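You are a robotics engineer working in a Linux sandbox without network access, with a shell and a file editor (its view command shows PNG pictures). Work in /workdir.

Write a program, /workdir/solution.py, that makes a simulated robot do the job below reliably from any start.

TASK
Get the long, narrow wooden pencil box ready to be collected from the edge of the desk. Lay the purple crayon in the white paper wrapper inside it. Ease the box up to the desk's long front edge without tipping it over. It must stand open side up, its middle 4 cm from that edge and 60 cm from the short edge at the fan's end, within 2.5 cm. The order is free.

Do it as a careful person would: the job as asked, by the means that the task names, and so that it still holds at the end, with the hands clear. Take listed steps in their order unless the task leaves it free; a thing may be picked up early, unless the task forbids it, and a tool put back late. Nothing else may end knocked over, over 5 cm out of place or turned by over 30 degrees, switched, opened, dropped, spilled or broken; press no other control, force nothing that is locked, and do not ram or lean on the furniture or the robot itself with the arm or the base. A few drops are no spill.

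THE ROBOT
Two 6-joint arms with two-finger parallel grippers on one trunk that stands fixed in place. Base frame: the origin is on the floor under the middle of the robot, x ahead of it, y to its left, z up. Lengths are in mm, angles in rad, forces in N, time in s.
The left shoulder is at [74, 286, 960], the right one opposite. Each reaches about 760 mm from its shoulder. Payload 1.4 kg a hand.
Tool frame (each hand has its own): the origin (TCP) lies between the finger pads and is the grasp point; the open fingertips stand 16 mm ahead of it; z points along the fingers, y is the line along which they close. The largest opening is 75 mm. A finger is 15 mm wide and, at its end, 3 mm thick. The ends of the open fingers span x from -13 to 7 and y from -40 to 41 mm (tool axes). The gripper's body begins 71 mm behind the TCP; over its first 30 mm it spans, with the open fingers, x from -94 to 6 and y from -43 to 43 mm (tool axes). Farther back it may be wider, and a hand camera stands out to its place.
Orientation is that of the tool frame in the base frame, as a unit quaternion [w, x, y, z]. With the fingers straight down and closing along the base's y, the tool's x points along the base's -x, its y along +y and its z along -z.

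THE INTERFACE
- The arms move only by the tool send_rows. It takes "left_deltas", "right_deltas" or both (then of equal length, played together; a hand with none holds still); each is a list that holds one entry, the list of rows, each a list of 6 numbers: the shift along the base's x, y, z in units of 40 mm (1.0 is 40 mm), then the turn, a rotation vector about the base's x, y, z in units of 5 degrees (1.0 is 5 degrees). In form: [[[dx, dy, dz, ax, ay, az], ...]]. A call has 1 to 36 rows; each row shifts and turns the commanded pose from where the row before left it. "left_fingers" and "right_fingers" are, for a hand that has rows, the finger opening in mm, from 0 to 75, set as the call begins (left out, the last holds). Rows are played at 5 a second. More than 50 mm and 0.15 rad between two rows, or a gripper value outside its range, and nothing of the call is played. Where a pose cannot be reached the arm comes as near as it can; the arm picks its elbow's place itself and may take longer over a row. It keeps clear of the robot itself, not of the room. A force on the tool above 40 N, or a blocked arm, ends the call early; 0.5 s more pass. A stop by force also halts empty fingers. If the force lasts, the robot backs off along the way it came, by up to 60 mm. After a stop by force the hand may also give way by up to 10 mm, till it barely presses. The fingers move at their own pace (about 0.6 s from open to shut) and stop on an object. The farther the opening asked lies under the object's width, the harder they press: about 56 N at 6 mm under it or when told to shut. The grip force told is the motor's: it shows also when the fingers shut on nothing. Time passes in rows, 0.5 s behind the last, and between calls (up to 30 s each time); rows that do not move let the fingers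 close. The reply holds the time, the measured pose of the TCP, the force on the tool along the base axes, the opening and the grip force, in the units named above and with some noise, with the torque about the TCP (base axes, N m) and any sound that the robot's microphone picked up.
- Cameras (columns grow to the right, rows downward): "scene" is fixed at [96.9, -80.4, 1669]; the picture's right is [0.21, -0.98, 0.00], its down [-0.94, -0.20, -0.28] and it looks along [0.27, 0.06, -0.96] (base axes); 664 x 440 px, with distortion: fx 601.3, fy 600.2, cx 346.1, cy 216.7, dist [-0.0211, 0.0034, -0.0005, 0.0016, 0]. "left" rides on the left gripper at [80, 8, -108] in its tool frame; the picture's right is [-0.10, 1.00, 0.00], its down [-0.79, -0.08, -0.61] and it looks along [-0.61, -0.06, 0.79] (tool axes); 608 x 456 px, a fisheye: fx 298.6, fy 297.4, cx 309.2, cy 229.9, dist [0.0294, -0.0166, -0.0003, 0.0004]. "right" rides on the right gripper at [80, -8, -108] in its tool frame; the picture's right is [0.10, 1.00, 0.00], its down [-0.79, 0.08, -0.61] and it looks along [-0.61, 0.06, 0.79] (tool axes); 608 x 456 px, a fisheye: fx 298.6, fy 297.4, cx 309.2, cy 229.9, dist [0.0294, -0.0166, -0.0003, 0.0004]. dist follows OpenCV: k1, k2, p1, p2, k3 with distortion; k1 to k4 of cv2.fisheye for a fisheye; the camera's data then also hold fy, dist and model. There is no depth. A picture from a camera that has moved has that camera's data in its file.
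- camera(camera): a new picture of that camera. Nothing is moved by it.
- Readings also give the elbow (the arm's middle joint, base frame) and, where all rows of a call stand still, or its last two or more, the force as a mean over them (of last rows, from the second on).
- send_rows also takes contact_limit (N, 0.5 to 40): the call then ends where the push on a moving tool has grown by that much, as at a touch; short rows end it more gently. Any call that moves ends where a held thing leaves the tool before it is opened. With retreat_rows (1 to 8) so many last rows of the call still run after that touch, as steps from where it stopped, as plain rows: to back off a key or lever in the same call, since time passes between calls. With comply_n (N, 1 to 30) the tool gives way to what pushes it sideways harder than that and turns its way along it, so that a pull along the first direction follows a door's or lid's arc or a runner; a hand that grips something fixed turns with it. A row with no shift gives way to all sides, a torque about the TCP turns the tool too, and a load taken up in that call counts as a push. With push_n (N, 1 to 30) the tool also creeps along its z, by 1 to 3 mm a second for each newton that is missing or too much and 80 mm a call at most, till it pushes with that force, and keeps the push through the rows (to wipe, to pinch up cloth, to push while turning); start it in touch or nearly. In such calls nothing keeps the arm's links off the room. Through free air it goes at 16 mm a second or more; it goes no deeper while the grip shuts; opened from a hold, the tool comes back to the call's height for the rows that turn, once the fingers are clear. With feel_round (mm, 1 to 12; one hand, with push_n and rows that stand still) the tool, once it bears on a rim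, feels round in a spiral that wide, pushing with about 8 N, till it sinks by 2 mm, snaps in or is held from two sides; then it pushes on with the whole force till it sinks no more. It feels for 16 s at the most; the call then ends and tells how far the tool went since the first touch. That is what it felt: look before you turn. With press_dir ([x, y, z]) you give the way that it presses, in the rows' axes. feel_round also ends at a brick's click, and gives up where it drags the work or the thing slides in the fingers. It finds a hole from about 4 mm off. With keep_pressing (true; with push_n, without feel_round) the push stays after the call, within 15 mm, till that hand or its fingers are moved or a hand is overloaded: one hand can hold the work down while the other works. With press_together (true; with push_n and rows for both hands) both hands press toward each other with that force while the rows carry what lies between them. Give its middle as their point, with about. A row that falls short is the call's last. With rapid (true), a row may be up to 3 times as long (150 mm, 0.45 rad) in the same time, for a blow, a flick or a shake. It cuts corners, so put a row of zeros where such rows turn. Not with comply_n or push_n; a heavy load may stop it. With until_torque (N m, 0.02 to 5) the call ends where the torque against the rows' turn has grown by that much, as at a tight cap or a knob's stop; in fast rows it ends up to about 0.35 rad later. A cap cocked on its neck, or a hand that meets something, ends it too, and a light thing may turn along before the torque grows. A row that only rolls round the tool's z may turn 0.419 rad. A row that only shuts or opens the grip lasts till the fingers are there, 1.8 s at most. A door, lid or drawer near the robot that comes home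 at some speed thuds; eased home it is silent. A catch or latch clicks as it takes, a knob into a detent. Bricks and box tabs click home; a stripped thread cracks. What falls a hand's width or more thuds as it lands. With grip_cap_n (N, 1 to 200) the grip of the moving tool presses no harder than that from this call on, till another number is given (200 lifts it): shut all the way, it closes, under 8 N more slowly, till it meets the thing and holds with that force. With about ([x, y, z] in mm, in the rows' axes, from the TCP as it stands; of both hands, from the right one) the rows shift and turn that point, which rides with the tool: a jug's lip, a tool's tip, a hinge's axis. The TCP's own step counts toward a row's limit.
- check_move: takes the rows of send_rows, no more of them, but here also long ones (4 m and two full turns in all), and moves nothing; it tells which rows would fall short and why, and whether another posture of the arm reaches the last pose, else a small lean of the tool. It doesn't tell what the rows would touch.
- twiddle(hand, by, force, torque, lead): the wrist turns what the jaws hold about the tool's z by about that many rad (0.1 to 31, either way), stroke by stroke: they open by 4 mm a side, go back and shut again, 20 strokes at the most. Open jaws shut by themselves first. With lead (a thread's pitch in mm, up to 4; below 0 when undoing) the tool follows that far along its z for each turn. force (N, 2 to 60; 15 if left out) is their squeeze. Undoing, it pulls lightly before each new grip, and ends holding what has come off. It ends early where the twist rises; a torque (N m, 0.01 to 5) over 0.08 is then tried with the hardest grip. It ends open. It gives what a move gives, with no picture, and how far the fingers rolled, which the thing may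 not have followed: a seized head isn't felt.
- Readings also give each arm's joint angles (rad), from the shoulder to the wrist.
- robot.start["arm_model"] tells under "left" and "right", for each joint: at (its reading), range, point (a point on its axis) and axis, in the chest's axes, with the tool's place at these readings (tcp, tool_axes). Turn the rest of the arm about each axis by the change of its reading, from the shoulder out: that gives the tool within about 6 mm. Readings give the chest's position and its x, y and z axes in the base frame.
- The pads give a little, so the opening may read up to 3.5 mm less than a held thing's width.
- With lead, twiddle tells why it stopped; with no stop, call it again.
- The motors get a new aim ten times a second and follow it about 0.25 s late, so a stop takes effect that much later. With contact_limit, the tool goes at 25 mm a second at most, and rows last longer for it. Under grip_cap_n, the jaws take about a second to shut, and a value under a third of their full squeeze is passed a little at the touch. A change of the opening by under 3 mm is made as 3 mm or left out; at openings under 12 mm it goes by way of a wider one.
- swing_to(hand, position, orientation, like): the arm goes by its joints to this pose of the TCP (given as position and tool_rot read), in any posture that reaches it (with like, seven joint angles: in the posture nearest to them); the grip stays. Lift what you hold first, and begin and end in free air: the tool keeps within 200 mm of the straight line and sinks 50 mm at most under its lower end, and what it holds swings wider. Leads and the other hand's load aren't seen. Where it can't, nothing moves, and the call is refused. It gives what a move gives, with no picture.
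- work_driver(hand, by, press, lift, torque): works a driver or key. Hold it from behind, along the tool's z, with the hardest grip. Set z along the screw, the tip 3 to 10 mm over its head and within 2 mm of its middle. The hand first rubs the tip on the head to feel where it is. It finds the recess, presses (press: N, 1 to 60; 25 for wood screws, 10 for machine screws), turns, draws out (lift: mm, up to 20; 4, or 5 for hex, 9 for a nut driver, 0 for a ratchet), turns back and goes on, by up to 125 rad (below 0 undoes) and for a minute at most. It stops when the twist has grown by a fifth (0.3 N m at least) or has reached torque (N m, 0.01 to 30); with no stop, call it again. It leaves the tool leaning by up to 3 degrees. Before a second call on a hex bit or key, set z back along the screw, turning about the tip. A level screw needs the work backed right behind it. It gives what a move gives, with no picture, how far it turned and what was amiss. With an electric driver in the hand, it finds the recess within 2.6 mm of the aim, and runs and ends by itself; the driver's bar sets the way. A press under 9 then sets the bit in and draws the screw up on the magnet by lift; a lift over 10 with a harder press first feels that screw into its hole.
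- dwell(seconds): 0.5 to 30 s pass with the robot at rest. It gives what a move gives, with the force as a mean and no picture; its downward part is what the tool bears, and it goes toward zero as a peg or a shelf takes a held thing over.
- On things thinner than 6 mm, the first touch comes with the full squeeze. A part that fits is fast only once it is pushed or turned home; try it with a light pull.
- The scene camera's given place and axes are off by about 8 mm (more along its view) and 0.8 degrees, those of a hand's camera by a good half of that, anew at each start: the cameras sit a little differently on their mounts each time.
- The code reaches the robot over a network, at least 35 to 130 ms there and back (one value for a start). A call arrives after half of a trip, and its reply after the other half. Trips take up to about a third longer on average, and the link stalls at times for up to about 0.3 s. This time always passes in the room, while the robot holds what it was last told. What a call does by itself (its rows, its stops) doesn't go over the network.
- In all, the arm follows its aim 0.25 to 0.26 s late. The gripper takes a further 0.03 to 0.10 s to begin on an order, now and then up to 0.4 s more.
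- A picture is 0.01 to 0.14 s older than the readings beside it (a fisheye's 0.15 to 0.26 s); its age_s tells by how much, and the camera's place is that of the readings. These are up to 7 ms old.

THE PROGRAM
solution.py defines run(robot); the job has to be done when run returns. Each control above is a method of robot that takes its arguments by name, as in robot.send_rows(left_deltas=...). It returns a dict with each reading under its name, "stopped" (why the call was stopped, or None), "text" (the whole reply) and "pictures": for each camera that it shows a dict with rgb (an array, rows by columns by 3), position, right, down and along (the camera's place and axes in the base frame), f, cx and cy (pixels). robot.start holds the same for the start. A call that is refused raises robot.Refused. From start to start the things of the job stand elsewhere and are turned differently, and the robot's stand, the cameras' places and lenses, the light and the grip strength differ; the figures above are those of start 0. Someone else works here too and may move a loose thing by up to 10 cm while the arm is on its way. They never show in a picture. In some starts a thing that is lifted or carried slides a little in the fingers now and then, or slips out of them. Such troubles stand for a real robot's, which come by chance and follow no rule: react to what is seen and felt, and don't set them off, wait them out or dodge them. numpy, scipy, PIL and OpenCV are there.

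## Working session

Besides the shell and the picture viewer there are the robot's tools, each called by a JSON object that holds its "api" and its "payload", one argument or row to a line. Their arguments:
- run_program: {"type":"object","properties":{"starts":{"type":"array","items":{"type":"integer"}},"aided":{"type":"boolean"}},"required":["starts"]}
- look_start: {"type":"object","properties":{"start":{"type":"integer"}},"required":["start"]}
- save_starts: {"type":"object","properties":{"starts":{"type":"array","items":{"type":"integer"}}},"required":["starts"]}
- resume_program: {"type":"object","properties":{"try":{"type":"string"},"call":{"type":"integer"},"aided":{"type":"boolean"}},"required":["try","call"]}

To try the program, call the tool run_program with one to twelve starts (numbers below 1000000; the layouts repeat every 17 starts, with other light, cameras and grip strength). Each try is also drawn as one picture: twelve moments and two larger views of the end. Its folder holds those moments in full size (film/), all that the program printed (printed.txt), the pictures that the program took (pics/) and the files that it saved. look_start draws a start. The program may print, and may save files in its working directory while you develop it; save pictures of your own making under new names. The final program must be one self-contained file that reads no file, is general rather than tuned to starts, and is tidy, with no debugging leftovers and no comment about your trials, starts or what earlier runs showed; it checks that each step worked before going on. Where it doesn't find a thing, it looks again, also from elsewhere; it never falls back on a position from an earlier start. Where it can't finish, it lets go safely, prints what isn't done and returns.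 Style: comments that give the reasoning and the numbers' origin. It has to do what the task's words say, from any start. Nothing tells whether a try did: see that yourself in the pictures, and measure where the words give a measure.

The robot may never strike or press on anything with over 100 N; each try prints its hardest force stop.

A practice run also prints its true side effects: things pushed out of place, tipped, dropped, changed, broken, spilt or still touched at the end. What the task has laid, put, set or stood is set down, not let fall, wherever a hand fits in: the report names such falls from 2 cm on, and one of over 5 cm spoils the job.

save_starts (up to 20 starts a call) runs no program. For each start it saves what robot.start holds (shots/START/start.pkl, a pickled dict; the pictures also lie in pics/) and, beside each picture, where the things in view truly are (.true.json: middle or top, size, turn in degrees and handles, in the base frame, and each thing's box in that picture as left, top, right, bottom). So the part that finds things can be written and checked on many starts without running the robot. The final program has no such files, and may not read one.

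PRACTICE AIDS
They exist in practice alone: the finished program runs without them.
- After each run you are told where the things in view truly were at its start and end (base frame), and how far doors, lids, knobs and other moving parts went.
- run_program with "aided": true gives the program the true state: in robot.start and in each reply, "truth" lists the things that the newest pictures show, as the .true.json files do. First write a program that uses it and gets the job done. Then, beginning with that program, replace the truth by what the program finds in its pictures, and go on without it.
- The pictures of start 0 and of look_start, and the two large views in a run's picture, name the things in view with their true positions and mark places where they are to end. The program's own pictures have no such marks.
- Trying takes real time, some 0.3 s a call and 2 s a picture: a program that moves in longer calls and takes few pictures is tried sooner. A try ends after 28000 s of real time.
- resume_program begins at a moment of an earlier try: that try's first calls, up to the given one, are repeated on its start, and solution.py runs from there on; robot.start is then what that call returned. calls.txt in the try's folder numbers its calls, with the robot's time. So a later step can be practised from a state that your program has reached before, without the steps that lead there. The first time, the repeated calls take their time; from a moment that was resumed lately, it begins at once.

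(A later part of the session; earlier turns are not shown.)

```bash
cd /workdir; wc -l dev/main.py; sed -n 1,330p dev/main.py
```

```text
1133 dev/main.py
"""Lay the purple crayon in the pencil box and ease the box to the desk's front edge.

The arms' readings are off by millimetres and degrees, so all places are measured in one frame,
that of the fixed scene camera.  Its picture of the desk is the "chart".  Each picture from a
hand is matched to the wood grain in the chart, which tells where that hand truly is.

Lengths are in mm, angles in rad, forces in N.
"""
import copy
from collections import namedtuple

import cv2
import numpy as np
from scipy.ndimage import map_coordinates
from scipy.spatial.transform import Rotation

# The task's measures: the box's middle from the front edge and from the short edge.
FROM_FRONT, FROM_END = 40.0, 600.0
# The task allows 25 mm.  The edges are measured to about 10 mm, so the box gets 8 of the rest.
CLOSE_ENOUGH = 8.0

# Sizes of the furniture and of the two things.
DESK_Z = 760.0
BOX_LENGTH, BOX_WIDTH, BOX_HEIGHT, BOX_WALL = 200.0, 60.0, 30.0, 4.0
CRAYON_LENGTH, CRAYON_WIDTH = 92.0, 8.0

# The hand, from the robot's description (tool axes).
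TIP = np.array([0.0, 0.0, 16.0])
CAMERA = np.array([80.0, 0.0, -108.0])
# Corners of the open gripper with its linkage, which the robot keeps clear of its own body.
BODY = np.array([[x, side * y, z] for side in (1, -1)
                 for x, y, z in ((10, 50, 0), (10, 62, -86), (-94, 62, -86))])
# The arms stand on a plate that juts out over the desk up to x = 150; 10 more are kept clear.
PLATE_X = 160.0
WIDE = 75.0
STILL = [0] * 6
# A finger's outline as its own camera sees it; y counts outward from the pad.
FINGER = np.array([[-45, 0.9, -30.4], [-5.4, 0.1, 16], [6.3, 0.2, 16], [6.6, 2.7, 16],
                   [6.4, 7.6, -11], [6.4, 24.3, -51], [9, 23.1, -62.7]])

# Heights of the fingertips above the desk.
HOVER = 95.0  # the whole crayon shows past the fingers, and tall things pass below them
SKIM = 43.0   # over the box's rim, yet a crayon that slips out falls less than 5 cm
CRAYON_OPENING = 30.0
# Light grips are plenty for a few grams of wax and a thin-walled box.
CRAYON_GRIP, BOX_GRIP = 20.0, 15.0
BUMP = 10.0   # more than the joints' friction shows as force on the way down
TOUCH = 2.0   # a press is reckoned without that friction, so it can be this light

# Weights on log (red, green, blue): yellower than the reddish desk means a thing lies there.
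YELLOW = np.float32([-0.6, 1, -0.4])
GREEN, BLUE, WARM, PURPLE = np.float32([[0, 1, 0], [0, 0, 1], [1, 0, -1], [0, -1, 1]])

Thing = namedtuple("Thing", "centre heading length width")
# A way to hold a thing: the spot in the thing's own axes and the hand's stance over it.
Hold = namedtuple("Hold", "cost offset stance")


class Setback(Exception):
    """A step did not work; the job goes on from a new look at the desk."""


class DeadEnd(Setback):
    """A setback that will hardly be different next time."""


# ---------------------------------------------------------------- geometry

def rot(vector):
    return Rotation.from_rotvec(vector).as_matrix()


def unit(angle):
    return np.array([np.cos(angle), np.sin(angle)])


def frame(angle):
    """Rows: the direction of this angle and the one to its left."""
    return np.array([unit(angle), unit(angle + np.pi / 2)])


def wrap(angle, period=2 * np.pi):
    return (angle + period / 2) % period - period / 2


def above(place, height):
    return np.array([place[0], place[1], DESK_Z + height])


def attitude(heading, pitch=0.0, roll=0.0):
    """Tool axes with the fingers down and the camera facing along heading.

    Pitch swings the fingertips forward, roll swings them to the left.
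    """
    angles = np.stack(np.broadcast_arrays(heading, roll, -np.asarray(pitch)), -1)
    return Rotation.from_euler("ZXY", angles).as_matrix() @ np.diag([-1.0, 1, -1])


def angles_of(axes):
    heading, roll, dip = Rotation.from_matrix(axes @ np.diag([-1.0, 1, -1])).as_euler("ZXY")
    return np.array([heading, -dip, roll])


def angle_between(axes, other):
    return Rotation.from_matrix(axes @ other.T).magnitude()


def outline(thing):
    """Points along both long sides of a thing."""
    steps = [[a * thing.length, b * thing.width] for a in np.linspace(-0.5, 0.5, 7)
             for b in (-0.5, 0.5)]
    return thing.centre + np.array(steps) @ frame(thing.heading)


def gaps(points, thing):
    """How far each point lies outside the thing's footprint; below 0 within it."""
    local = np.abs((points - thing.centre) @ frame(thing.heading).T)
    return (local - [thing.length / 2, thing.width / 2]).max(-1)


def lies_in(crayon, box):
    # Against the wall it is 4 mm within the footprint from inside, 8 mm beyond it from outside.
    return gaps(outline(crayon), box).max() < 2


# ---------------------------------------------------------------- pictures

def blur(image, sigma):
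    return cv2.GaussianBlur(image, (0, 0), sigma)


class Grid:
    """A level raster whose columns run along a heading and whose rows run to its left."""

    def __init__(self, centre, heading, half_length, half_width, step):
        self.centre, self.heading, self.step = np.array(centre[:2], float), heading, step
        self.along = step * np.arange(-round(half_length / step), round(half_length / step) + 1)
        self.across = step * np.arange(-round(half_width / step), round(half_width / step) + 1)

    def place(self, row, column):
        local = np.stack([self.along[column], self.across[row]], -1)
        return self.centre + local @ frame(self.heading)

    def points(self, z):
        places = self.place(*np.indices((len(self.across), len(self.along))))
        return np.dstack([places, np.full(places.shape[:2], z)])


class View:
    """A picture with its camera's pose."""

    def __init__(self, picture):
        self.lens = picture
        self.rgb = picture["rgb"].astype(np.float32)
        self.free = np.ones(self.rgb.shape[:2], np.float32)
        self.position = np.array(picture["position"], float)
        axes = np.array([picture[name] for name in ("right", "down", "along")]).T
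        self.axes = Rotation.from_matrix(axes).as_matrix()

    @property
    def height(self):
        return self.position[2] - DESK_Z

    def moved(self, shift, turn=np.eye(3)):
        other = copy.copy(self)
        other.position, other.axes = self.position + shift, turn @ self.axes
        return other

    def project(self, points):
        """Pixels of these points by OpenCV's lens models; far outside where the lens ends."""
        x, y, z = np.moveaxis((points - self.position) @ self.axes, -1, 0)
        k = self.lens["dist"]
        if self.lens["model"] == "fisheye":
            r = np.hypot(x, y) + 1e-9
            t = np.arctan2(r, z)
            s = t * np.polyval([k[3], k[2], k[1], k[0], 1], t * t) / r
            a, b, seen = x * s, y * s, t < np.radians(59.5)  # the image circle's rim
        else:
            x, y = x / np.maximum(z, 1), y / np.maximum(z, 1)
            r2 = x * x + y * y
            s = np.polyval([k[4], k[1], k[0], 1], r2)
            a = x * s + 2 * k[2] * x * y + k[3] * (r2 + 2 * x * x)
            b = y * s + 2 * k[3] * x * y + k[2] * (r2 + 2 * y * y)
            seen = r2 < 1.5
        pixels = np.stack([self.lens["cx"] + self.lens["f"] * a,
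                           self.lens["cy"] + self.lens["fy"] * b], -1)
        return np.where(seen[..., None], pixels, -1000.0)

    def flatten(self, grid, z):
        """The plane at z seen from straight above, and where it is in view.

        The colours are logarithms, so their differences ignore brightness and colour cast.
        """
        pixels = self.project(grid.points(z)).astype(np.float32)
        cell = grid.step * self.lens["f"] / (self.position[2] - z)
        rgb = cv2.remap(blur(self.rgb, 0.3 * max(cell, 1)), pixels, None, cv2.INTER_LINEAR)
        return np.log(rgb + 10), cv2.remap(self.free, pixels, None, cv2.INTER_LINEAR) > 0.99

    def layers(self, grid, near):
        """Two masks of the flattened desk: its bare wood, and what lies on it."""
        sample, free = self.flatten(Grid(near, 0, 200, 200, 5), DESK_Z)
        hues = (sample @ YELLOW)[free & (sample[..., 0] > sample[..., 2] + 0.15)]
        wood = np.percentile(hues, 25) if hues.size else np.inf
        image, free = self.flatten(grid, DESK_Z)
        # The grain's own hue varies by less than 0.1; the 8 mm border takes in shadows.
        covered = free & (blur(image @ YELLOW, 4 / grid.step) > wood + 0.11)
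        border = np.ones((2 * int(8 / grid.step) + 1,) * 2, np.uint8)
        covered = cv2.dilate(covered.astype(np.uint8), border) > 0
        return free & ~covered, free & covered


def detail(image, mask, fine=0.8, coarse=4):
    """The texture between two scales (in cells) at even contrast; 0 outside the mask."""
    weight = mask.astype(np.float32)[..., None]

    def mean(sigma):
        return blur(image * weight, sigma) / (blur(weight, sigma)[..., None] + 1e-4)

    texture = (mean(fine) - mean(coarse)) * weight
    return texture / np.sqrt(blur((texture ** 2).mean(2), 2 * coarse) + 1e-4)[..., None]


# ---------------------------------------------------------------- where a hand truly is

def finger_outline(opening, side):
    return FINGER * [1, side, 1] + [0, side * opening / 2, 0]


def mount_error(view, tcp, axes, opening):
    """How the camera sits off its stated place (tool axes), and how clearly that shows.

    The fingers' outline is shifted until the wood outside it is brighter or redder all along.
    """
    logs = blur(np.log(view.rgb + 20), 1.0)
    cues = (logs[..., 0] / 0.5, (logs[..., 0] - logs[..., 2]) / 0.35)
    points, normals = [], []
    for side in (1, -1):
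        corners = tcp + finger_outline(opening, side)[:6] @ axes.T
        corners[0] = (corners[0] + corners[1]) / 2
        edges = np.diff(corners, axis=0)
        on_edges = corners[:-1] + np.linspace(0.1, 0.9, 6)[:, None, None] * edges
        tangent = view.project(on_edges + 0.01 * edges) - view.project(on_edges)
        tangent /= np.linalg.norm(tangent, axis=-1, keepdims=True)
        points.append(on_edges.reshape(-1, 3))
        normals.append((side * tangent[..., ::-1] * [1, -1]).reshape(-1, 2))
    points, normals = np.vstack(points), np.vstack(normals)

    error = np.zeros(3)
    # The mounts are off by up to about 10 mm; a coarse raster first, then a fine one.
    for reach, step, gap in ((14, 1.4, 2.5), (2.7, 0.3, 1.2)):
        span = np.arange(-reach, reach + step / 2, step)
        trials = error + np.stack(np.meshgrid(span, span, span), -1).reshape(-1, 3)
        pixels = view.project(points - trials[:, None] @ axes.T)
        outer, inner = ((pixels + s * gap * normals).T[::-1] for s in (1, -1))
        steps = [map_coordinates(cue, outer, order=1) - map_coordinates(cue, inner, order=1)
                 for cue in cues]
        contrast = np.tanh(np.max(steps, 0)).mean(0)
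        error = trials[contrast.argmax()]
    return error, contrast.max()


def mask_hand(view, tcp, axes, opening):
    """Strike the fingers and the gripper's body out of a hand's picture."""
    hidden = np.zeros(view.free.shape, np.uint8)
    for side in (1, -1):
        root = [[-40, side * (opening / 2 + 24), -66], [-60, side * opening / 2, -60]]
        corners = tcp + np.vstack([finger_outline(opening, side), root]) @ axes.T
        cv2.fillPoly(hidden, [view.project(corners).round().astype(np.int32)], 1)
    # The body fills the middle half of the picture below the fingers' roots.
    width = hidden.shape[1]
    hidden[int(view.project(tcp + axes @ [9, 0, -62])[1]):, width // 4:-width // 4] = 1
    view.free = 1 - cv2.dilate(hidden, np.ones((9, 9), np.uint8)).astype(np.float32)


def match_patches(view, chart, box, step, reach):
    """Points of the chart, each with a table of how well its patch fits the view around it."""
    half, margin = 12, int(reach / step)
    # Beyond this range one pixel covers more than 5 mm of the desk.
    radius = min(np.sqrt(5 * view.height * view.lens["f"]), 750)
    grid = Grid(view.position, 0, radius + reach, radius + reach, step)
    wood, covered = chart.layers(grid, box.centre)
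    seen_wood, seen_covered = view.layers(grid, box.centre)
    from_box = gaps(grid.points(0)[..., :2], box)
    # Each layer is matched at its own height; cloth and paper lie about 4 mm above the wood.
    layers = [(0, wood & (from_box > 15), seen_wood)]
    if view.height > 280:
        # A far view shows too little of the grain to fix the place along it.
        layers.append((4, covered & (from_box > 25), seen_covered))
    centres = range(half + margin, len(grid.along) - half - margin, half)
    points, tables = [], []
    for height, known_mask, seen_mask in layers:
        known = detail(chart.flatten(grid, DESK_Z + height)[0], known_mask)
        seen = detail(view.flatten(grid, DESK_Z + height)[0], seen_mask)
        pairs = ((seen, known), ((seen ** 2).sum(2), known_mask.astype(np.float32)),
                 (seen_mask.astype(np.float32), (known ** 2).sum(2)))
        for row, column in ((r, c) for r in centres for c in centres):
            patch, window = (np.s_[row - n:row + n + 1, column - n:column + n + 1]
                             for n in (half, half + margin))
            point = above(grid.place(row, column), height)
            share = min(seen_mask[patch].mean(), known_mask[patch].mean())
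            if share < 0.25 or np.linalg.norm(point - view.position) > radius:
                continue
            # Correlation over the cells that both have, lest it favour more overlap.
            both, first, second = (cv2.matchTemplate(a[window], b[patch], cv2.TM_CCORR)
                                   for a, b in pairs)
            fit = both / np.sqrt(np.maximum(first * second, (0.15 * known[patch].size) ** 2))
            fit = cv2.resize(fit, None, fx=3, fy=3, interpolation=cv2.INTER_CUBIC)
            points.append(point)
            tables.append(share * np.maximum(fit, 0) ** 2)
    return np.array(points), np.array(tables)


def register(view, chart, box, doubt):
    """Correct a hand camera's pose so that its view of the desk agrees with the chart.

    doubt scales the expected error, at 1 some 14 mm and 3 degrees on each axis.  Also gives the
    patches' mean fit.  Grain repeats itself, so a whole cloud of poses is bred towards the best.
    """
    spread = doubt * np.repeat([14, 0.055], 3)
    drift, rng = np.zeros(6), np.random.default_rng(0)
    for step, reach, width, crowd in ((5, 120 * doubt, 1.3, 1500), (3, 36, 0.4, 400),
                                      (2, 24, 0.3, 400)):
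        points, tables = match_patches(view, chart, box, step, reach)
        if len(points) < 6:
            continue
        middle = (tables.shape[1] - 1) / 2

        def fits(changes):
            # Where a camera changed like this sees each point, as drawn by the unchanged one.
            rays = (points - view.position - changes[:, None, :3]) @ rot(changes[:, 3:])
```

```bash
cd /workdir; sed -n 330,680p dev/main.py
```

```text
            rays = (points - view.position - changes[:, None, :3]) @ rot(changes[:, 3:])
            drop = (points - view.position)[:, 2:]
            drawn = view.position + rays * drop / np.minimum(rays[..., 2:], -1)
            cells = (drawn - points) * 3 / step + middle
            which = np.broadcast_to(np.arange(len(points)), cells.shape[:2])
            return map_coordinates(tables, [which, cells[..., 1], cells[..., 0]], order=1).sum(1)

        cloud = rng.normal(size=(10 * crowd, 6)) * spread * width
        for generation in range(30):
            cost = 0.5 * (((cloud + drift) / spread) ** 2).sum(1) - fits(cloud)
            best = cloud[np.argsort(cost)[:crowd // 8]]
            a, b, c = best[rng.integers(len(best), size=(3, crowd))]
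            noise = rng.normal(size=(crowd, 6)) * spread * width * 0.2 * 0.8 ** generation
            cloud = np.vstack([best, a + 0.6 * (b - c) + noise])
        agreement = fits(best[:1])[0] / len(points)
        view = view.moved(best[0, :3], rot(best[0, 3:]))
        drift += best[0]
    return view, agreement if len(points) >= 6 else 0.0


# ---------------------------------------------------------------- finding the things

class Strips:
    """Mean colours of a rectangle at a given offset from every cell; nan where it is hidden."""

    def __init__(self, image, free, step):
        weight = free.astype(np.float32)
        self.data, self.step = np.dstack([image * weight[..., None], weight]), step
        self.means = {}

    def __call__(self, colour, along, across, length, width):
        key = (*colour, length, width)
        if key not in self.means:
            size = [2 * int(side / self.step / 2) + 1 for side in (length, width)]
            sums = cv2.blur(self.data, size, borderType=cv2.BORDER_CONSTANT)
            share = np.where(sums[..., 3] > 0.3, sums[..., 3], np.float32("nan"))
            self.means[key] = sums[..., :3] @ colour / share
        offset = np.float32([[1, 0, -along / self.step], [0, 1, -across / self.step]])
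        return cv2.warpAffine(self.means[key], offset, self.data.shape[1::-1], borderValue=np.nan)


def ridge(before, rim, after):
    # The rim faces the light and is about a quarter brighter than the walls and the desk.
    return np.nan_to_num(np.tanh((rim - (before + after) / 2) / 0.25), nan=0.1)


def box_ends(strips, scale=1.0):
    end = scale * (BOX_LENGTH - BOX_WALL) / 2
    return np.array([ridge(*(strips(GREEN, s * end + d, 0, 3, 44) for d in (-4.5, 0, 4.5)))
                     for s in (1, -1)])


def box_score(strips):
    """Up to 1 where a bright, thin rim of the box's size runs round a yellowish inside."""
    side = (BOX_WIDTH - BOX_WALL) / 2
    sides = [ridge(*(strips(GREEN, x, s * side + d, 60, 3) for d in (-4.5, 0, 4.5)))
             for s in (1, -1) for x in (-64, 0, 64)]
    inside = np.fmin(strips(YELLOW, -48, 0, 90, 44), strips(YELLOW, 48, 0, 90, 44))
    around = ((0, 55, 200, 14), (0, -55, 200, 14), (125, 0, 14, 50), (-125, 0, 14, 50))
    yellower = np.nan_to_num([np.tanh((inside - strips(YELLOW, *s)) / 0.12) for s in around])
    return (np.mean(sides, 0) + box_ends(strips).mean(0) + yellower.mean(0)) / 3


def crayon_score(strips):
    """Up to 1 where 72 mm of white wrapper lie between a purple point and a purple butt.

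    The cues are multiplied, since the box's rim or the desk's pale edge each show one of them.
    """
    def flanks(colour, x, length):
        return np.fmax(strips(colour, x, 8.5, length, 4), strips(colour, x, -8.5, length, 4))

    def cue(contrast, scale):
        # A part that is hidden counts as faint evidence.
        return np.nan_to_num(np.tanh(np.maximum(contrast / scale, 0.02)), nan=0.2)

    def wrapper(colour):
        return strips(colour, -6, 0, 64, 4)

    thirds = (-29, -6, 17)
    bright = np.array([cue(strips(BLUE, x, 0, 22, 4) - flanks(BLUE, x, 22), 0.5) for x in thirds])
    point, butt = (np.minimum(cue(wrapper(GREEN) - strips(GREEN, x, 0, n, 4), 0.6),
                              cue(strips(PURPLE, x, 0, n, 4) - wrapper(PURPLE) + slack, 0.3))
                   for x, n, slack in ((35, 9, 0), (-44, 3, 0.2)))  # the butt is 2 pixels long
    # Whatever the colour cast, paper is less warm than 0.35 and the wood round it warmer than 0.25.
    warmest = np.fmax.reduce([strips(WARM, x, 0, 22, 4) for x in thirds])
    around = sum(strips(WARM, -6, side, 64, 4) for side in (8.5, -8.5)) / 2
    colours = np.nan_to_num([(0.75 - warmest) / 0.4, around / 0.25], nan=1).clip(0, 1).prod(0)
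    return colours * np.cbrt((bright.min(0) + bright.mean(0)) / 2 * point * butt)


def search(view, height, score, size, centre, radius, headings, step):
    """The best (score, place, heading) within radius of centre."""
    best = (-np.inf, centre, 0.0)
    for heading in headings:
        grid = Grid(centre, heading, radius + size[0], radius + size[1], step)
        scores = score(Strips(*view.flatten(grid, DESK_Z + height), step))
        scores[np.hypot(grid.along, grid.across[:, None]) > radius] = -1
        cell = np.unravel_index(scores.argmax(), scores.shape)
        if scores[cell] > best[0]:
            best = (scores[cell], grid.place(*cell), heading)
    return best


def find_box(view, near, radius, heading=None, least=0.38):
    turns = np.radians(np.arange(-90, 90, 3.0))
    turns = turns if heading is None else heading + turns[np.abs(turns) < 0.2]
    size = (140, 70)
    _, centre, heading = search(view, BOX_HEIGHT, box_score, size, near, radius, turns, 2.5)
    turns = heading + np.radians(np.arange(-2.5, 2.6, 0.5))
    score, centre, heading = search(view, BOX_HEIGHT, box_score, size, centre, 5, turns, 0.7)
    if score < least:
        return None
    # With neither end in view, the picture says nothing about the place lengthwise.
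    if search(view, BOX_HEIGHT, lambda strips: box_ends(strips).max(0), size, centre, 2,
              [heading], 0.7)[0] < 0.3:
        centre = centre + unit(heading) * (unit(heading) @ (near - centre))
    return Thing(centre, heading, BOX_LENGTH, BOX_WIDTH)


def find_crayon(view, centre, radius, least=0.5):
    model = (view, CRAYON_WIDTH / 2, crayon_score, (55, 16))
    _, centre, heading = search(*model, centre, radius, np.radians(np.arange(0, 360, 6.0)), 2)
    score, centre, heading = search(*model, centre, 6,
                                    heading + np.radians(np.arange(-5, 5.1, 1)), 0.5)
    return Thing(centre, heading, CRAYON_LENGTH, CRAYON_WIDTH) if score > least else None


def chart_lift(chart, box):
    """How much higher the scene camera truly is, from the box's known length as a ruler."""
    scales = np.arange(0.96, 1.041, 0.004)
    scores = [search(chart, BOX_HEIGHT, lambda strips: box_ends(strips, scale).mean(0), (115, 30),
                     box.centre, 4, [box.heading], 0.35)[0] for scale in scales]
    return (chart.height - BOX_HEIGHT) * (1 / scales[np.argmax(scores)] - 1)


# ---------------------------------------------------------------- finding the edges

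def across_grain(chart, near):
    """The heading across the desk, away from the robot: the grain runs along the long edge."""
    grid = Grid(near, 0, 170, 170, 2)
    wood, _ = chart.layers(grid, near)
    down, right = np.gradient(detail(chart.flatten(grid, DESK_Z)[0], wood)[..., 1])
    inner = cv2.erode(wood.astype(np.uint8), np.ones((5, 5), np.uint8)) > 0
    heading = np.angle(((right + 1j * down)[inner] ** 2).sum()) / 2
    return heading if unit(heading) @ near > 0 else wrap(heading + np.pi)


def rise(profile, before, after):
    """At each index, the mean of the values after it less the mean of those before it."""
    kernel = np.repeat([-1 / before, 1 / after], [before, after])
    return np.correlate(np.pad(profile, (before, after - 1), "edge"), kernel)


def front_edge(view, chart, near, inward):
    """The point of the front edge level with near, as a mean over 300 mm of its waves."""
    grid = Grid(near - 120 * unit(inward), inward, 220, 150, 1)
    (seen, free), (known, there) = view.flatten(grid, DESK_Z), chart.flatten(grid, DESK_Z)
    # The two views agree on the desk top and part ways on whatever lies lower.
    ours, theirs = (detail(image, free & there, 1.5, 8).mean(2) for image in (seen, known))
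    agreement = (ours * theirs).sum(0) / np.sqrt((ours ** 2).sum(0) * (theirs ** 2).sum(0) + 1)
    outermost = np.maximum.accumulate(blur(agreement[None], 8)[0])
    rough = grid.place(len(grid.across) // 2, rise(outermost, 40, 40).argmax())
    # Close to there, the top's pale sapwood meets the dark bark of its side.
    best = (0.3, None)
    for heading in inward + np.radians(np.arange(-8, 8.1, 1)):
        grid = Grid(rough + 10 * unit(heading), heading, 28, 150, 1)
        image, free = view.flatten(grid, DESK_Z)
        blue = np.ma.median(np.ma.masked_array(image[..., 2], ~free), 0).filled(np.nan)
        steps = np.nan_to_num(rise(blue, 8, 8))
        if steps.max() > best[0]:
            best = (steps.max(), grid.place(len(grid.across) // 2, steps.argmax()))
    if best[1] is None:
        raise Setback("the front edge does not show")
    return best[1]


def short_edge(view, front, inward):
    """The point of the fan's short edge level with the goal: where the red wood ends for good.

    The fan stands at the right-hand end for one who faces the desk.
    """
    best = (0.0, None, None)
    for heading in inward - np.pi / 2 + np.radians(np.arange(-6, 6.1, 1)):
        grid = Grid(front + [130, -650] @ frame(inward), heading, 400, 110, 2)
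        image, free = view.flatten(grid, DESK_Z)
        red = np.where(free, blur(image[..., 0] - image[..., 2], 1), -1)
        beyond = np.maximum.accumulate(red[:, ::-1], 1)[:, ::-1]
        step = np.tanh((red[:, :-4] - beyond[:, 4:]) / 0.5) * free[:, 4:]
        scores = np.maximum(step, 0).mean(0)
        if scores.max() > best[0]:
            best = (scores.max(), grid.place(len(grid.across) // 2, scores.argmax() + 2), heading)
    score, point, heading = best
    if score < 0.45:
        raise Setback("the short edge does not show")
    return point - (130 - FROM_FRONT) * unit(heading + np.pi / 2)


def measure_goal(view, chart, near, inward):
    """The box's goal and the heading across the desk, from a view of the corner."""
    end = short_edge(view, front_edge(view, chart, near, inward), inward)
    for _ in range(2):
        ahead, left = frame(inward)
        rough = end + FROM_END * left
        one, other = (front_edge(view, chart, rough + 100 * ahead + s * left, inward)
                      for s in (-90, 90))
        inward = np.arctan2(*(other - one)[::-1]) - np.pi / 2
    ahead, left = frame(inward)
    front = (one + other) / 2
    return front + FROM_FRONT * ahead + (FROM_END - (front - end) @ left) * left, inward


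# ---------------------------------------------------------------- the arms

class Chain:
    """An arm's joints, to tell beforehand what it reaches."""

    def __init__(self, model, chest):
        moving = [high > low for low, high in model["range"]]
        self.at, self.range, point, axis = (np.array(model[name])[moving]
                                            for name in ("at", "range", "point", "axis"))
        self.point, self.axis = point + chest, axis / np.linalg.norm(axis, axis=1)[:, None]
        self.tool = Rotation.from_matrix(np.array(model["tool_axes"]).T).as_matrix()
        self.tip = np.array(model["tcp"]) + chest + self.tool @ TIP

    def forward(self, joints):
        turn, shift = np.tile(np.eye(3), (len(joints), 1, 1)), np.zeros((len(joints), 3))
        axes, points = [], []
        for angle, axis, point in zip((joints - self.at).T, self.axis, self.point):
            axes.append(turn @ axis)
            points.append(turn @ point + shift)
            turn = turn @ rot(angle[:, None] * axis)
            shift = points[-1] - turn @ point
        return turn @ self.tip + shift, turn @ self.tool, np.stack(axes, 1), np.stack(points, 1)

    def room(self, tips, tools):
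        """For each pose, how far the tightest joint stays from its stop; -1 out of reach."""
        joints = np.tile(self.at, (len(tools), 1))
        for _ in range(30):
            # Damped least squares, with 300 mm counting as much as 1 rad.
            tip, tool, axes, points = self.forward(joints)
            miss = np.hstack([(tips - tip) / 300,
                              Rotation.from_matrix(tools @ tool.transpose(0, 2, 1)).as_rotvec()])
            effect = np.concatenate([np.cross(axes, tip[:, None] - points) / 300, axes], 2)
            normal = effect @ effect.transpose(0, 2, 1) + 1e-3 * np.eye(6)
            step = np.linalg.solve(normal, effect @ miss[..., None])[..., 0]
            joints += step / np.maximum(1, np.abs(step).max(1, keepdims=True) / 0.4)
            joints[:, :5] = np.clip(joints[:, :5], *self.range[:5].T)
        joints[:, 5] = wrap(joints[:, 5])
        room = np.minimum(joints - self.range[:, 0], self.range[:, 1] - joints).min(1)
        return np.where(np.linalg.norm(miss, axis=1) < 0.005, room, -1)


class Arm:
    """One arm, steered by the true pose of its fingertips in the chart's frame."""

    def __init__(self, robot, side):
        self.robot, self.side, self.reading = robot, side, robot.start
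        self.chain = Chain(robot.start["arm_model"][side], np.array(robot.start["chest position"]))
        self.shoulder = self.chain.point[0, :2]
        self.mount, self.mount_clarity = np.zeros(3), 0.0
        self.holding = False
        self.forget()

    def forget(self):
        """Drop the correction from reading to truth, which holds only near where it was seen."""
        self.shift, self.turn, self.seen_at = np.zeros(3), np.eye(3), None

    @property
    def opening(self):
        return self.reading[self.side + "_opening"]

    def read_pose(self):
        w, x, y, z = self.reading[self.side + "_tool_rot"]
        axes = Rotation.from_quat([x, y, z, w]).as_matrix()
        return np.array(self.reading[self.side + "_position"]) + axes @ TIP, axes

    def pose(self):
        tip, axes = self.read_pose()
        return tip + self.shift, self.turn @ axes

    def height(self):
        return self.pose()[0][2] - DESK_Z

    def look(self, chart, box):
        """A picture from this hand in the chart's frame; it also renews the correction."""
        view = View(self.robot.camera(camera=self.side)["pictures"][self.side])
        tip, axes = self.read_pose()
        hand = (tip - axes @ TIP, axes, self.opening)
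        if self.opening > WIDE - 5:
            mount, clarity = mount_error(view, *hand)
            if clarity > self.mount_clarity:
                self.mount, self.mount_clarity = mount, clarity
        view = view.moved(axes @ self.mount)
        mask_hand(view, *hand)
        lever = tip - view.position
        guesses = [(view, 1.0), (view, 1.5)]
        if self.seen_at and (np.linalg.norm(tip - self.seen_at[0]) < 120
                             and angle_between(axes, self.seen_at[1]) < 0.3):
            guesses.insert(0, (view.moved(self.shift + lever - self.turn @ lever, self.turn), 0.4))
        for guess, doubt in guesses:
            fitted, agreement = register(guess, chart, box, doubt)
            if agreement > 0.15:
                self.turn = fitted.axes @ view.axes.T
                self.shift = fitted.position + self.turn @ lever - tip
                self.seen_at = (tip, axes)
                return fitted
        raise Setback("the hand's picture does not match the desk")

    def path(self, poses, stride):
        """Poses from here through the given ones, at most stride mm and stride / 270 rad apart."""
        def coordinates(tip, axes):
            # Headings count from the arm's own direction, so the wrist turns the way it can.
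            angles = angles_of(axes)
            outward = np.arctan2(*(tip[:2] - self.shoulder)[::-1])
            return np.r_[tip, outward + wrap(angles[0] - outward), angles[1:]]

        stops = [coordinates(*self.pose())]
        for end in (coordinates(*pose) for pose in poses):
            way = end - stops[-1]
            length = max(np.linalg.norm(way[:3]), 270 * np.linalg.norm(way[3:]))
            stops.extend(np.linspace(stops[-1], end, int(length / stride) + 2)[1:])
        stops = np.array(stops)
        return stops[:, :3], attitude(*stops[:, 3:].T)

    def rows(self, poses, stride):
        tips, tools = self.path(poses, stride)
        tools = self.turn.T @ tools
        turns = Rotation.from_matrix(tools[1:] @ tools[:-1].transpose(0, 2, 1)).as_rotvec()
        shifts = np.diff(tips - tools @ TIP, axis=0)
        return np.hstack([shifts / 40, np.degrees(turns) / 5]).tolist()

    def can_follow(self, poses):
        """Whether the robot, which also keeps clear of its own body, would play this path."""
        reply = self.robot.check_move(**{self.side + "_deltas": [self.rows(poses, 110)]})
        return self.side + " hand would fall short" not in reply

    def send(self, rows, fingers=None, **options):
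        if fingers is not None:
            options[self.side + "_fingers"] = fingers
        for first in range(0, len(rows), 36):
            self.reading = self.robot.send_rows(
                **{self.side + "_deltas": [rows[first:first + 36]]}, **options)
            # Pads may read 3.5 mm under a held thing's width; well below that they hold nothing.
            if self.holding and self.opening < 3:
                self.holding = False
                raise Setback("what the hand held has slipped out")
            if self.reading["stopped"]:
                raise Setback(f"the {self.side} arm was stopped: {self.reading['stopped']}")

    def is_at(self, tip, axes, within):
        now, tool = self.pose()
```

```bash
cd /workdir; sed -n 680,1100p dev/main.py
```

```text
        now, tool = self.pose()
        return np.linalg.norm(now - tip) < within and angle_between(tool, axes) < 0.035

    def move(self, tip, axes, within=10.0, stride=30.0, fingers=None):
        """Go to a pose through free air; the soft joints may need several goes to get there."""
        for _ in range(4):
            self.send(self.rows([(tip, axes)], stride) + [STILL] * 2, fingers)
            if self.is_at(tip, axes, within):
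                return
        if np.linalg.norm(self.pose()[0] - tip) > within + 15:
            raise Setback(f"the {self.side} arm does not get where it should")

    def creep(self, tip, axes, piece=7.0, within=3.0):
        """Keep closely to a straight line, unless something bears the hand on its way down.

        A joint that reverses stands still for up to 20 mm of command, which bends a long move.
        Short pieces, each aimed from where the last one truly ended, keep it straight.
        """
        stops = list(zip(*self.path([(tip, axes)], piece)))[1:]
        for stop in stops + [(tip, axes)] * 3:
            self.send(self.rows([stop], piece / 2))
            borne = self.reading[self.side + "_force"][2] > BUMP
            if self.is_at(tip, axes, within) or (borne and self.pose()[0][2] > stop[0][2] + 4):
                return

    def touch_down(self, place, axes, floor):
        """Come to rest on what lies below, expected at that height; gives the height reached."""
        # Sight gives the height to about 3 mm; the rest of the way is felt.
        if self.height() > floor + 10:
            self.creep(above(place, floor + 6), axes)
        self.press_down()
        return self.height()

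    def press_down(self):
        self.send([STILL] * 7, push_n=TOUCH, press_dir=[0, 0, -1])

    def set_fingers(self, opening, **options):
        self.send([STILL] * 6, opening, **options)

    def grip(self, width, force):
        self.set_fingers(0, grip_cap_n=force)
        self.holding = width - 4.5 < self.opening < width + 4
        if not self.holding:
            raise Setback("the grip missed")

    def let_go(self):
        """Set down what is held, open just enough to free it and rise straight up."""
        tip, axes = self.pose()
        if self.holding:
            self.touch_down(tip, axes, BOX_WALL)
            self.holding = False
        if self.height() < SKIM - 8:
            self.set_fingers(min(self.opening + 18, WIDE))
            self.creep(above(tip, SKIM), axes, within=8)
        if self.height() < HOVER - 20:
            self.move(above(tip, HOVER), axes, within=25)

    def park(self):
        """Go high and to the side, out of the scene camera's view of the desk."""
        self.let_go()
        self.forget()
        side = 1 if self.side == "left" else -1
        place = np.array([250, side * 480, DESK_Z + 225])
        if np.linalg.norm(self.pose()[0] - place) > 40:
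            self.move(place, attitude(0.0), within=40, fingers=WIDE)

    def strain(self, place, tools):
        """How awkward each attitude is for working at a place; inf where it cannot be held."""
        # The corrections still to come need some 20 mm and 0.12 rad to spare.
        outward = (place - self.shoulder) / np.linalg.norm(place - self.shoulder)
        tips = (above(place + 20 * outward, SKIM), above(place + 20 * outward, 0),
                above(place, HOVER))
        # The camera, too, has to pass the plate's edge on the way down.
        from_plate = place[0] + (tools[:, 0] @ (np.vstack([BODY, CAMERA]) - TIP).T).min(1) - PLATE_X
        room = np.where(from_plate > 5, 0.35, -1.0)
        for tip in tips:
            open_ = room > 0.12
            if open_.any():
                room[open_] = np.minimum(room[open_], self.chain.room(tip, tools[open_]))
        return np.where(room > 0.12, 0.35 - room + 0.03 * np.maximum(25 - from_plate, 0), np.inf)


# Ways to hold the hand over a long thing: (turn from its axis, pitch, roll).
STANCES = np.radians([(turn, pitch, roll) for turn in (0, 180) for pitch in range(-20, 41, 10)
                      for roll in range(-20, 21, 10)])
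# The crayon can also be taken askew, since it swings into line as the pads close.
SKEWED = np.vstack([STANCES + np.radians([skew, 0, 0]) for skew in range(-30, 31, 15)])


def leaning(stances):
    """The price of leaning the hand, which extends the reach but makes a grip less sure.

    A pitch of 10 degrees is best: it lifts the gripper's overhang above the neighbours.
    """
    turn, pitch, roll = stances.T
    return np.abs(wrap(turn, np.pi)) + np.abs(pitch - np.radians(10)) + 2 * np.abs(roll)


def stance_tools(thing, stance):
    turn, pitch, roll = stance.T
    return attitude(thing.heading + turn, pitch, roll)


def spot_on(thing, offset):
    return thing.centre + offset @ frame(thing.heading)


def pose_over(thing, hold, height):
    return above(spot_on(thing, hold.offset), height), stance_tools(thing, hold.stance)


def free_spots(thing, other, opening, alongs, sideways):
    """(price, offset) of the best spot at each distance along where the fingers miss the other."""
    def priced(offset):
        # Up to the rim's height a finger is about 40 mm long and, on average, 6 mm thick.
        fingers = Thing(spot_on(thing, offset), thing.heading, 40, opening + 12)
        gap = np.inf
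        if other:
            # The fingers stay either outside the other thing or, if that is the box, within it.
            distances = gaps(outline(fingers), other)
            gap = max(distances.min(), -BOX_WALL - distances.max())
        price = np.abs(offset) @ [0.003, 0.025] + 0.06 * max(10 - gap, 0)
        return price if gap > 0 else np.inf, offset

    spots = [min((priced(np.array([along, aside])) for aside in sideways), key=lambda spot: spot[0])
             for along in alongs]
    return [spot for spot in spots if spot[0] < np.inf]


def follow(old, new):
    """A new sighting with its heading taken the same way round as before."""
    return new._replace(heading=old.heading + wrap(new.heading - old.heading, np.pi))


# ---------------------------------------------------------------- the job

class Job:
    def __init__(self, robot):
        self.robot = robot
        self.arms = [Arm(robot, side) for side in ("left", "right")]
        self.chart = self.lift = self.goal = self.inward = self.box = self.crayon = None
        self.drift = np.zeros(2)  # with lift, the correction to the scene camera's stated place
        self.tried = []    # the place and attitude of each grip so far
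        self.mirages = []  # places where a close look showed no crayon after all
        self.shifts_left = 3

    # ---- looking

    def clear_hands(self):
        for arm in self.arms:
            arm.park()

    def take_stock(self):
        """With both hands out of the way, find the box and the crayon anew."""
        self.clear_hands()
        picture = self.robot.camera(camera="scene")["pictures"]["scene"]
        self.chart = View(picture).moved([*self.drift, self.lift or 0])
        # All that the arms can reach lies within this circle.
        reach = (np.array([370.0, 50.0]), 400)
        # The box is first sought lying as it did before, or along the desk.
        along = self.box.heading if self.box else across_grain(self.chart, reach[0]) + np.pi / 2
        box = find_box(self.chart, *reach, along, 0.6) or find_box(self.chart, *reach, None, 0.5)
        if box and self.lift is None:
            self.lift = chart_lift(self.chart, box)
            self.chart = self.chart.moved([0, 0, self.lift])
            box = find_box(self.chart, box.centre, 15, box.heading)
        # From so far, the desk's pale edge looks a little like the crayon; hence the high bar.
        crayon = find_crayon(self.chart, *reach, 0.63)
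        if crayon and any(np.linalg.norm(crayon.centre - place) < 15 for place in self.mirages):
            crayon = None
        self.box, self.crayon = box, crayon
        if not (box and crayon):
            self.look_around(reach)

    def look_around(self, reach):
        """Search with the hands' cameras, which see behind walls and under the robot's plate."""
        # First along the box, then along the plate's edge, then out over the desk.
        sights = [self.box[:2]] if self.box else []
        sights += [(np.array(place), axis) for place, axis in (
            ([290, 170], np.pi / 2), ([290, -90], np.pi / 2), ([450, 250], 0), ([480, -50], 0))]
        for place, axis in sights:
            arm = min(self.arms, key=lambda arm: np.linalg.norm(place - arm.shoulder))
            heading = axis if unit(axis) @ (place - arm.shoulder) > 0 else axis + np.pi
            try:
                self.aim_camera(arm, place - 130 * unit(heading), heading)
                view = arm.look(self.chart, self.box or Thing(reach[0], 0, 0, 0))
                self.box = self.box or find_box(view, *reach, None, 0.55)
                self.crayon = self.crayon or find_crayon(view, *reach, 0.63)
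            except Setback as setback:
                print("While searching:", setback)
            arm.park()
            if self.box and self.crayon:
                return
        raise DeadEnd("the " + ("crayon" if self.box else "box") + " is nowhere to be seen")

    def see_crayon(self, view):
        """The crayon in a hand's first close view, which also tells if it was moved meanwhile."""
        seen = find_crayon(view, self.crayon.centre, 45)
        if not seen:
            self.mirages.append(self.crayon.centre)
            raise Setback("the crayon is not where it was seen")
        return follow(self.crayon, seen)

    def see_box(self, view, near, radius):
        seen = find_box(view, near, radius, self.box.heading)
        if not seen:
            return None
        # The ends show poorly from close by, so a small change lengthwise is not believed.
        along = unit(seen.heading) @ (seen.centre - near)
        return seen._replace(centre=seen.centre - along * unit(seen.heading) * (abs(along) < 20))

    def survey(self):
        """Measure the goal with the right hand's camera; the scene camera misses the corner."""
        arm, near = self.arms[1], self.box.centre
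        inward = across_grain(self.chart, near)
        # From 330 mm up, a view takes in both the box and the corner.  The first ones stand
        # well back; once the corner is known, views from over the edge measure it better.
        rough_views = [near + offset @ frame(inward) for offset in
                       ([-320, -250], [-380, -350], [-260, -400], [-380, -150])]
        close_views = [[-120, -210], [-120, -160], [-170, -260], [-200, -190], [-220, -230]]
        rough, goals, shifts = None, [], []
        while rough_views and close_views:
            eye = rough_views.pop(0) if rough is None else rough + close_views.pop(0) @ frame(inward)
            try:
                self.aim_camera(arm, eye, inward)
                goal, inward = measure_goal(arm.look(self.chart, self.box), self.chart, near, inward)
            except Setback as setback:
                print("While measuring:", setback)
                continue
            shifts.append(arm.shift[:2])
            if rough is None:
                rough, rough_views = goal, [eye]
                continue
            goals.append(goal)
            middle = np.median(goals, 0)
            agreeing = [goal for goal in goals if np.linalg.norm(goal - middle) < 8]
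            if len(agreeing) >= 3 or (len(agreeing) == 2 and not close_views):
                # What the arm's corrections have in common is the scene camera's own error.
                self.drift = -np.median(shifts, 0)
                self.goal, self.inward = np.mean(agreeing, 0) + self.drift, inward
                return
        raise DeadEnd("the desk's edges could not be measured")

    @staticmethod
    def aim_camera(arm, eye, inward):
        """Bring a camera 330 mm over a place, or as near to it as the arm comfortably gets."""
        axes = attitude(inward, np.radians(10))
        # Standing back costs less accuracy than standing to one side.
        retreats = np.mgrid[-300:1:20, -240:241:30].reshape(2, -1).T
        retreats = retreats[np.argsort(np.linalg.norm(retreats * [1, 1.8], axis=1))]
        tips = np.array([above(place, 330) for place in eye + retreats @ frame(inward)])
        tips += axes @ (TIP - CAMERA)
        room = arm.chain.room(tips - arm.shift, np.tile(arm.turn.T @ axes, (len(tips), 1, 1)))
        arm.move(tips[np.argmax(room > 0.08)], axes, within=30)

    # ---- planning

    def holds(self, arm, things, spots, stances):
        """The holds that an arm can keep on a thing in each of the given places."""
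        holds = []
        for price, offset in spots:
            cost = price + leaning(stances)
            for thing in things:
                cost += arm.strain(spot_on(thing, offset), stance_tools(thing, stances))
            # A thing that is still where it was tried calls for another spot, then another stance.
            tools = stance_tools(things[0], stances)
            for place, axes in self.tried:
                distance = np.linalg.norm(spot_on(things[0], offset) - place)
                alike = angle_between(tools, axes) < 0.1
                cost += 0.2 * (distance < 12) + 0.25 * (distance < 45) * alike
            holds += [Hold(cost[i], offset, stances[i]) for i in np.flatnonzero(cost < np.inf)]
        return holds

    def crayon_spots(self):
        # 28 mm along keeps the pads on the wrapper; 7 mm aside leaves a pad 4 mm from it.
        return free_spots(self.crayon, self.box, CRAYON_OPENING,
                          (0, -14, 14, -28, 28), (0, -4, 4, -7, 7))

    def plan_crayon(self):
        """An arm with its holds for taking the crayon and for laying it in the box."""
        plans = []
        for arm in self.arms:
            lays = self.holds(arm, [self.box], [(0, np.array([a, 0])) for a in (-24, 0, 24)], STANCES)
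            for take in self.holds(arm, [self.crayon], self.crayon_spots(), SKEWED):
                options = []
                # The crayon stays level only if the pitch is the same for both.
                for lay in (lay for lay in lays if lay.stance[1] == take.stance[1]):
                    held, laid = (hold.offset[0] * np.sign(np.cos(hold.stance[0]))
                                  for hold in (take, lay))
                    # The box has 50 mm to spare at either end; 20 of them are kept for errors.
                    # Short of the box's middle, the camera still sees the end behind the fingers.
                    if abs(held - laid) <= 30:
                        options.append((take.cost + lay.cost + 0.006 * laid, arm, take, lay))
                plans += sorted(options, key=lambda plan: plan[0])[:2]
        for _, arm, take, lay in sorted(plans, key=lambda plan: plan[0])[:40]:
            stops = ((self.crayon, take, HOVER), (self.crayon, take, 0), (self.crayon, take, SKIM),
                     (self.box, lay, SKIM), (self.box, lay, 0), (self.box, lay, HOVER))
            if arm.can_follow([pose_over(*stop) for stop in stops]):
                self.tried.append((spot_on(self.crayon, take.offset), pose_over(*stops[0])[1]))
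                return arm, take, lay
        raise DeadEnd("no arm reaches both the crayon and the box")

    def plan_slide(self, target, crayon):
        """An arm and its hold on the box that serve from here to the target."""
        spots = free_spots(self.box, crayon, WIDE, (0, -35, 35, -70, 70), (0,))
        # A hand rolled any farther would tilt the box as it grips.
        stances = STANCES[np.abs(STANCES[:, 2]) < np.radians(15)]
        plans = [(arm, hold) for arm in self.arms
                 for hold in self.holds(arm, [self.box, target], spots, stances)]
        for arm, hold in sorted(plans, key=lambda plan: plan[1].cost)[:40]:
            stops = ((self.box, hold, HOVER), (self.box, hold, 0),
                     (target, hold, 0), (target, hold, HOVER))
            if arm.can_follow([pose_over(*stop) for stop in stops]):
                self.tried.append((spot_on(self.box, hold.offset), pose_over(*stops[0])[1]))
                return arm, hold
        raise DeadEnd("no arm reaches both the box and its goal")

    # ---- handling

    def line_up(self, arm, find, thing, hold, within):
        """Steer the fingertips over a spot of a thing by sight; gives the thing as last seen."""
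        # The fingers have room for over twice the miss that is aimed for.
        for leniency in np.linspace(1, 2, 6):
            arm.creep(*pose_over(thing, hold, SKIM), 30, within)
            view = arm.look(self.chart, self.box)
            # With a load the hand follows a thing that was moved; empty, it starts afresh.
            stray = 130 if arm.holding else 25
            seen = find(view, thing.centre, stray + 10)
            if not seen or np.linalg.norm(seen.centre - thing.centre) > stray:
                raise Setback("a thing is no longer where it was")
            thing = follow(thing, seen)
            (tip, axes), (aim, aimed_axes) = arm.pose(), pose_over(thing, hold, SKIM)
            along, aside = frame(thing.heading) @ (tip - aim)[:2]
            # Only the miss across the thing is critical.
            misses = abs(aside) / within, abs(along) / 6, angle_between(axes, aimed_axes) / 0.06
            if max(misses) < leniency and abs(tip[2] - aim[2]) < 8:
                return thing
        raise Setback("the hand does not come to rest over the thing")

    def lay_crayon(self):
        arm, take, lay = self.plan_crayon()
        arm.move(*pose_over(self.crayon, take, HOVER), within=25)
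        crayon = self.see_crayon(arm.look(self.chart, self.box))
        # Askew, the fingers' 20 mm of breadth take up some of the opening.
        arm.set_fingers(CRAYON_OPENING + 20 * abs(wrap(take.stance[0], np.pi)))
        crayon = self.line_up(arm, find_crayon, crayon, take, 3.0)

        place, axes = pose_over(crayon, take, SKIM)
        # A leaning hand rests on a corner, with the middle of its tips up to 11 mm high.
        if arm.touch_down(place, axes, 0) > 14:
            raise Setback("the fingers came down on something beside the crayon")
        # Closing lifts the lower finger of a leaning hand, so the desk is felt for once more.
        # The cap makes the fingers close slowly, lest they flick the crayon away.
        arm.set_fingers(2 * CRAYON_WIDTH, grip_cap_n=CRAYON_GRIP)
        arm.press_down()
        arm.grip(CRAYON_WIDTH, CRAYON_GRIP)
        arm.creep(place, axes)

        try:
            # Halfway, the height is checked again, since the arm's error changes as it goes.
            berth, laying_axes = pose_over(self.box, lay, SKIM)
            arm.creep((place + berth) / 2, laying_axes, 40, 6)
            arm.look(self.chart, self.box)
            box = self.line_up(arm, self.see_box, self.box, lay, 4.0)
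            if arm.touch_down(*pose_over(box, lay, 0), BOX_WALL) > BOX_HEIGHT - 8:
                raise Setback("the crayon came down on the box's rim")
        except Setback:
            if arm.holding:
                # The place it came from is known to be free.
                arm.creep(above(arm.pose()[0], SKIM), arm.pose()[1])
                arm.creep(place, axes, 40, 6)
            raise
        arm.holding = False
        arm.let_go()

    def slide_box(self, target, crayon=None):
        """Hold the box by its long sides and slide it over the desk, past a crayon if given."""
        target = follow(self.box, target)
        arm, hold = self.plan_slide(target, crayon)
        arm.move(*pose_over(self.box, hold, HOVER), within=25)
        view = arm.look(self.chart, self.box)
        seen = self.see_box(view, self.box.centre, 45)
        if not seen:
            raise Setback("the box is not where it was seen")
        if crayon:
            self.see_crayon(view)
        box = self.line_up(arm, self.see_box, follow(self.box, seen), hold, 2.5)

        # 10 mm up, the tips clear cloth and paper and still hold most of the wall.
        arm.creep(*pose_over(box, hold, 10))
        if arm.height() > 18:
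            raise Setback("the fingers came down on something beside the box")
        arm.grip(BOX_WIDTH, BOX_GRIP)
        # The scene camera judges the result, so a small gap between the two views is carried over.
        if np.linalg.norm(box.centre - self.box.centre) < 20:
            target = target._replace(centre=target.centre + box.centre - self.box.centre)
        arm.creep(*pose_over(target, hold, arm.height()), 20, 2.5)
        arm.let_go()

    def make_room(self):
        """Slide the box off a crayon that lies too close to it, but not past its goal line."""
        self.shifts_left -= 1
        if self.shifts_left < 0:
            raise DeadEnd("the fingers find no room round the crayon")
        ahead = unit(self.inward)
        moves = [self.box._replace(centre=self.box.centre + 30 * unit(self.inward + angle))
                 for angle in np.arange(8) * np.pi / 4]
        moves = [box for box in moves if (box.centre - self.goal) @ ahead > -CLOSE_ENOUGH]
        self.slide_box(max(moves, key=lambda box: gaps(outline(self.crayon), box).mean()),
                       self.crayon)

    def undone(self):
        """What the last look at the desk leaves to be done."""
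        left = []
        if not (self.box and self.crayon and lies_in(self.crayon, self.box)):
            left.append("the crayon is not in the box")
        if not self.box or self.goal is None or (
                np.linalg.norm(self.box.centre - self.goal) > CLOSE_ENOUGH):
            left.append("the box is not at its place by the edge")
        return left
```

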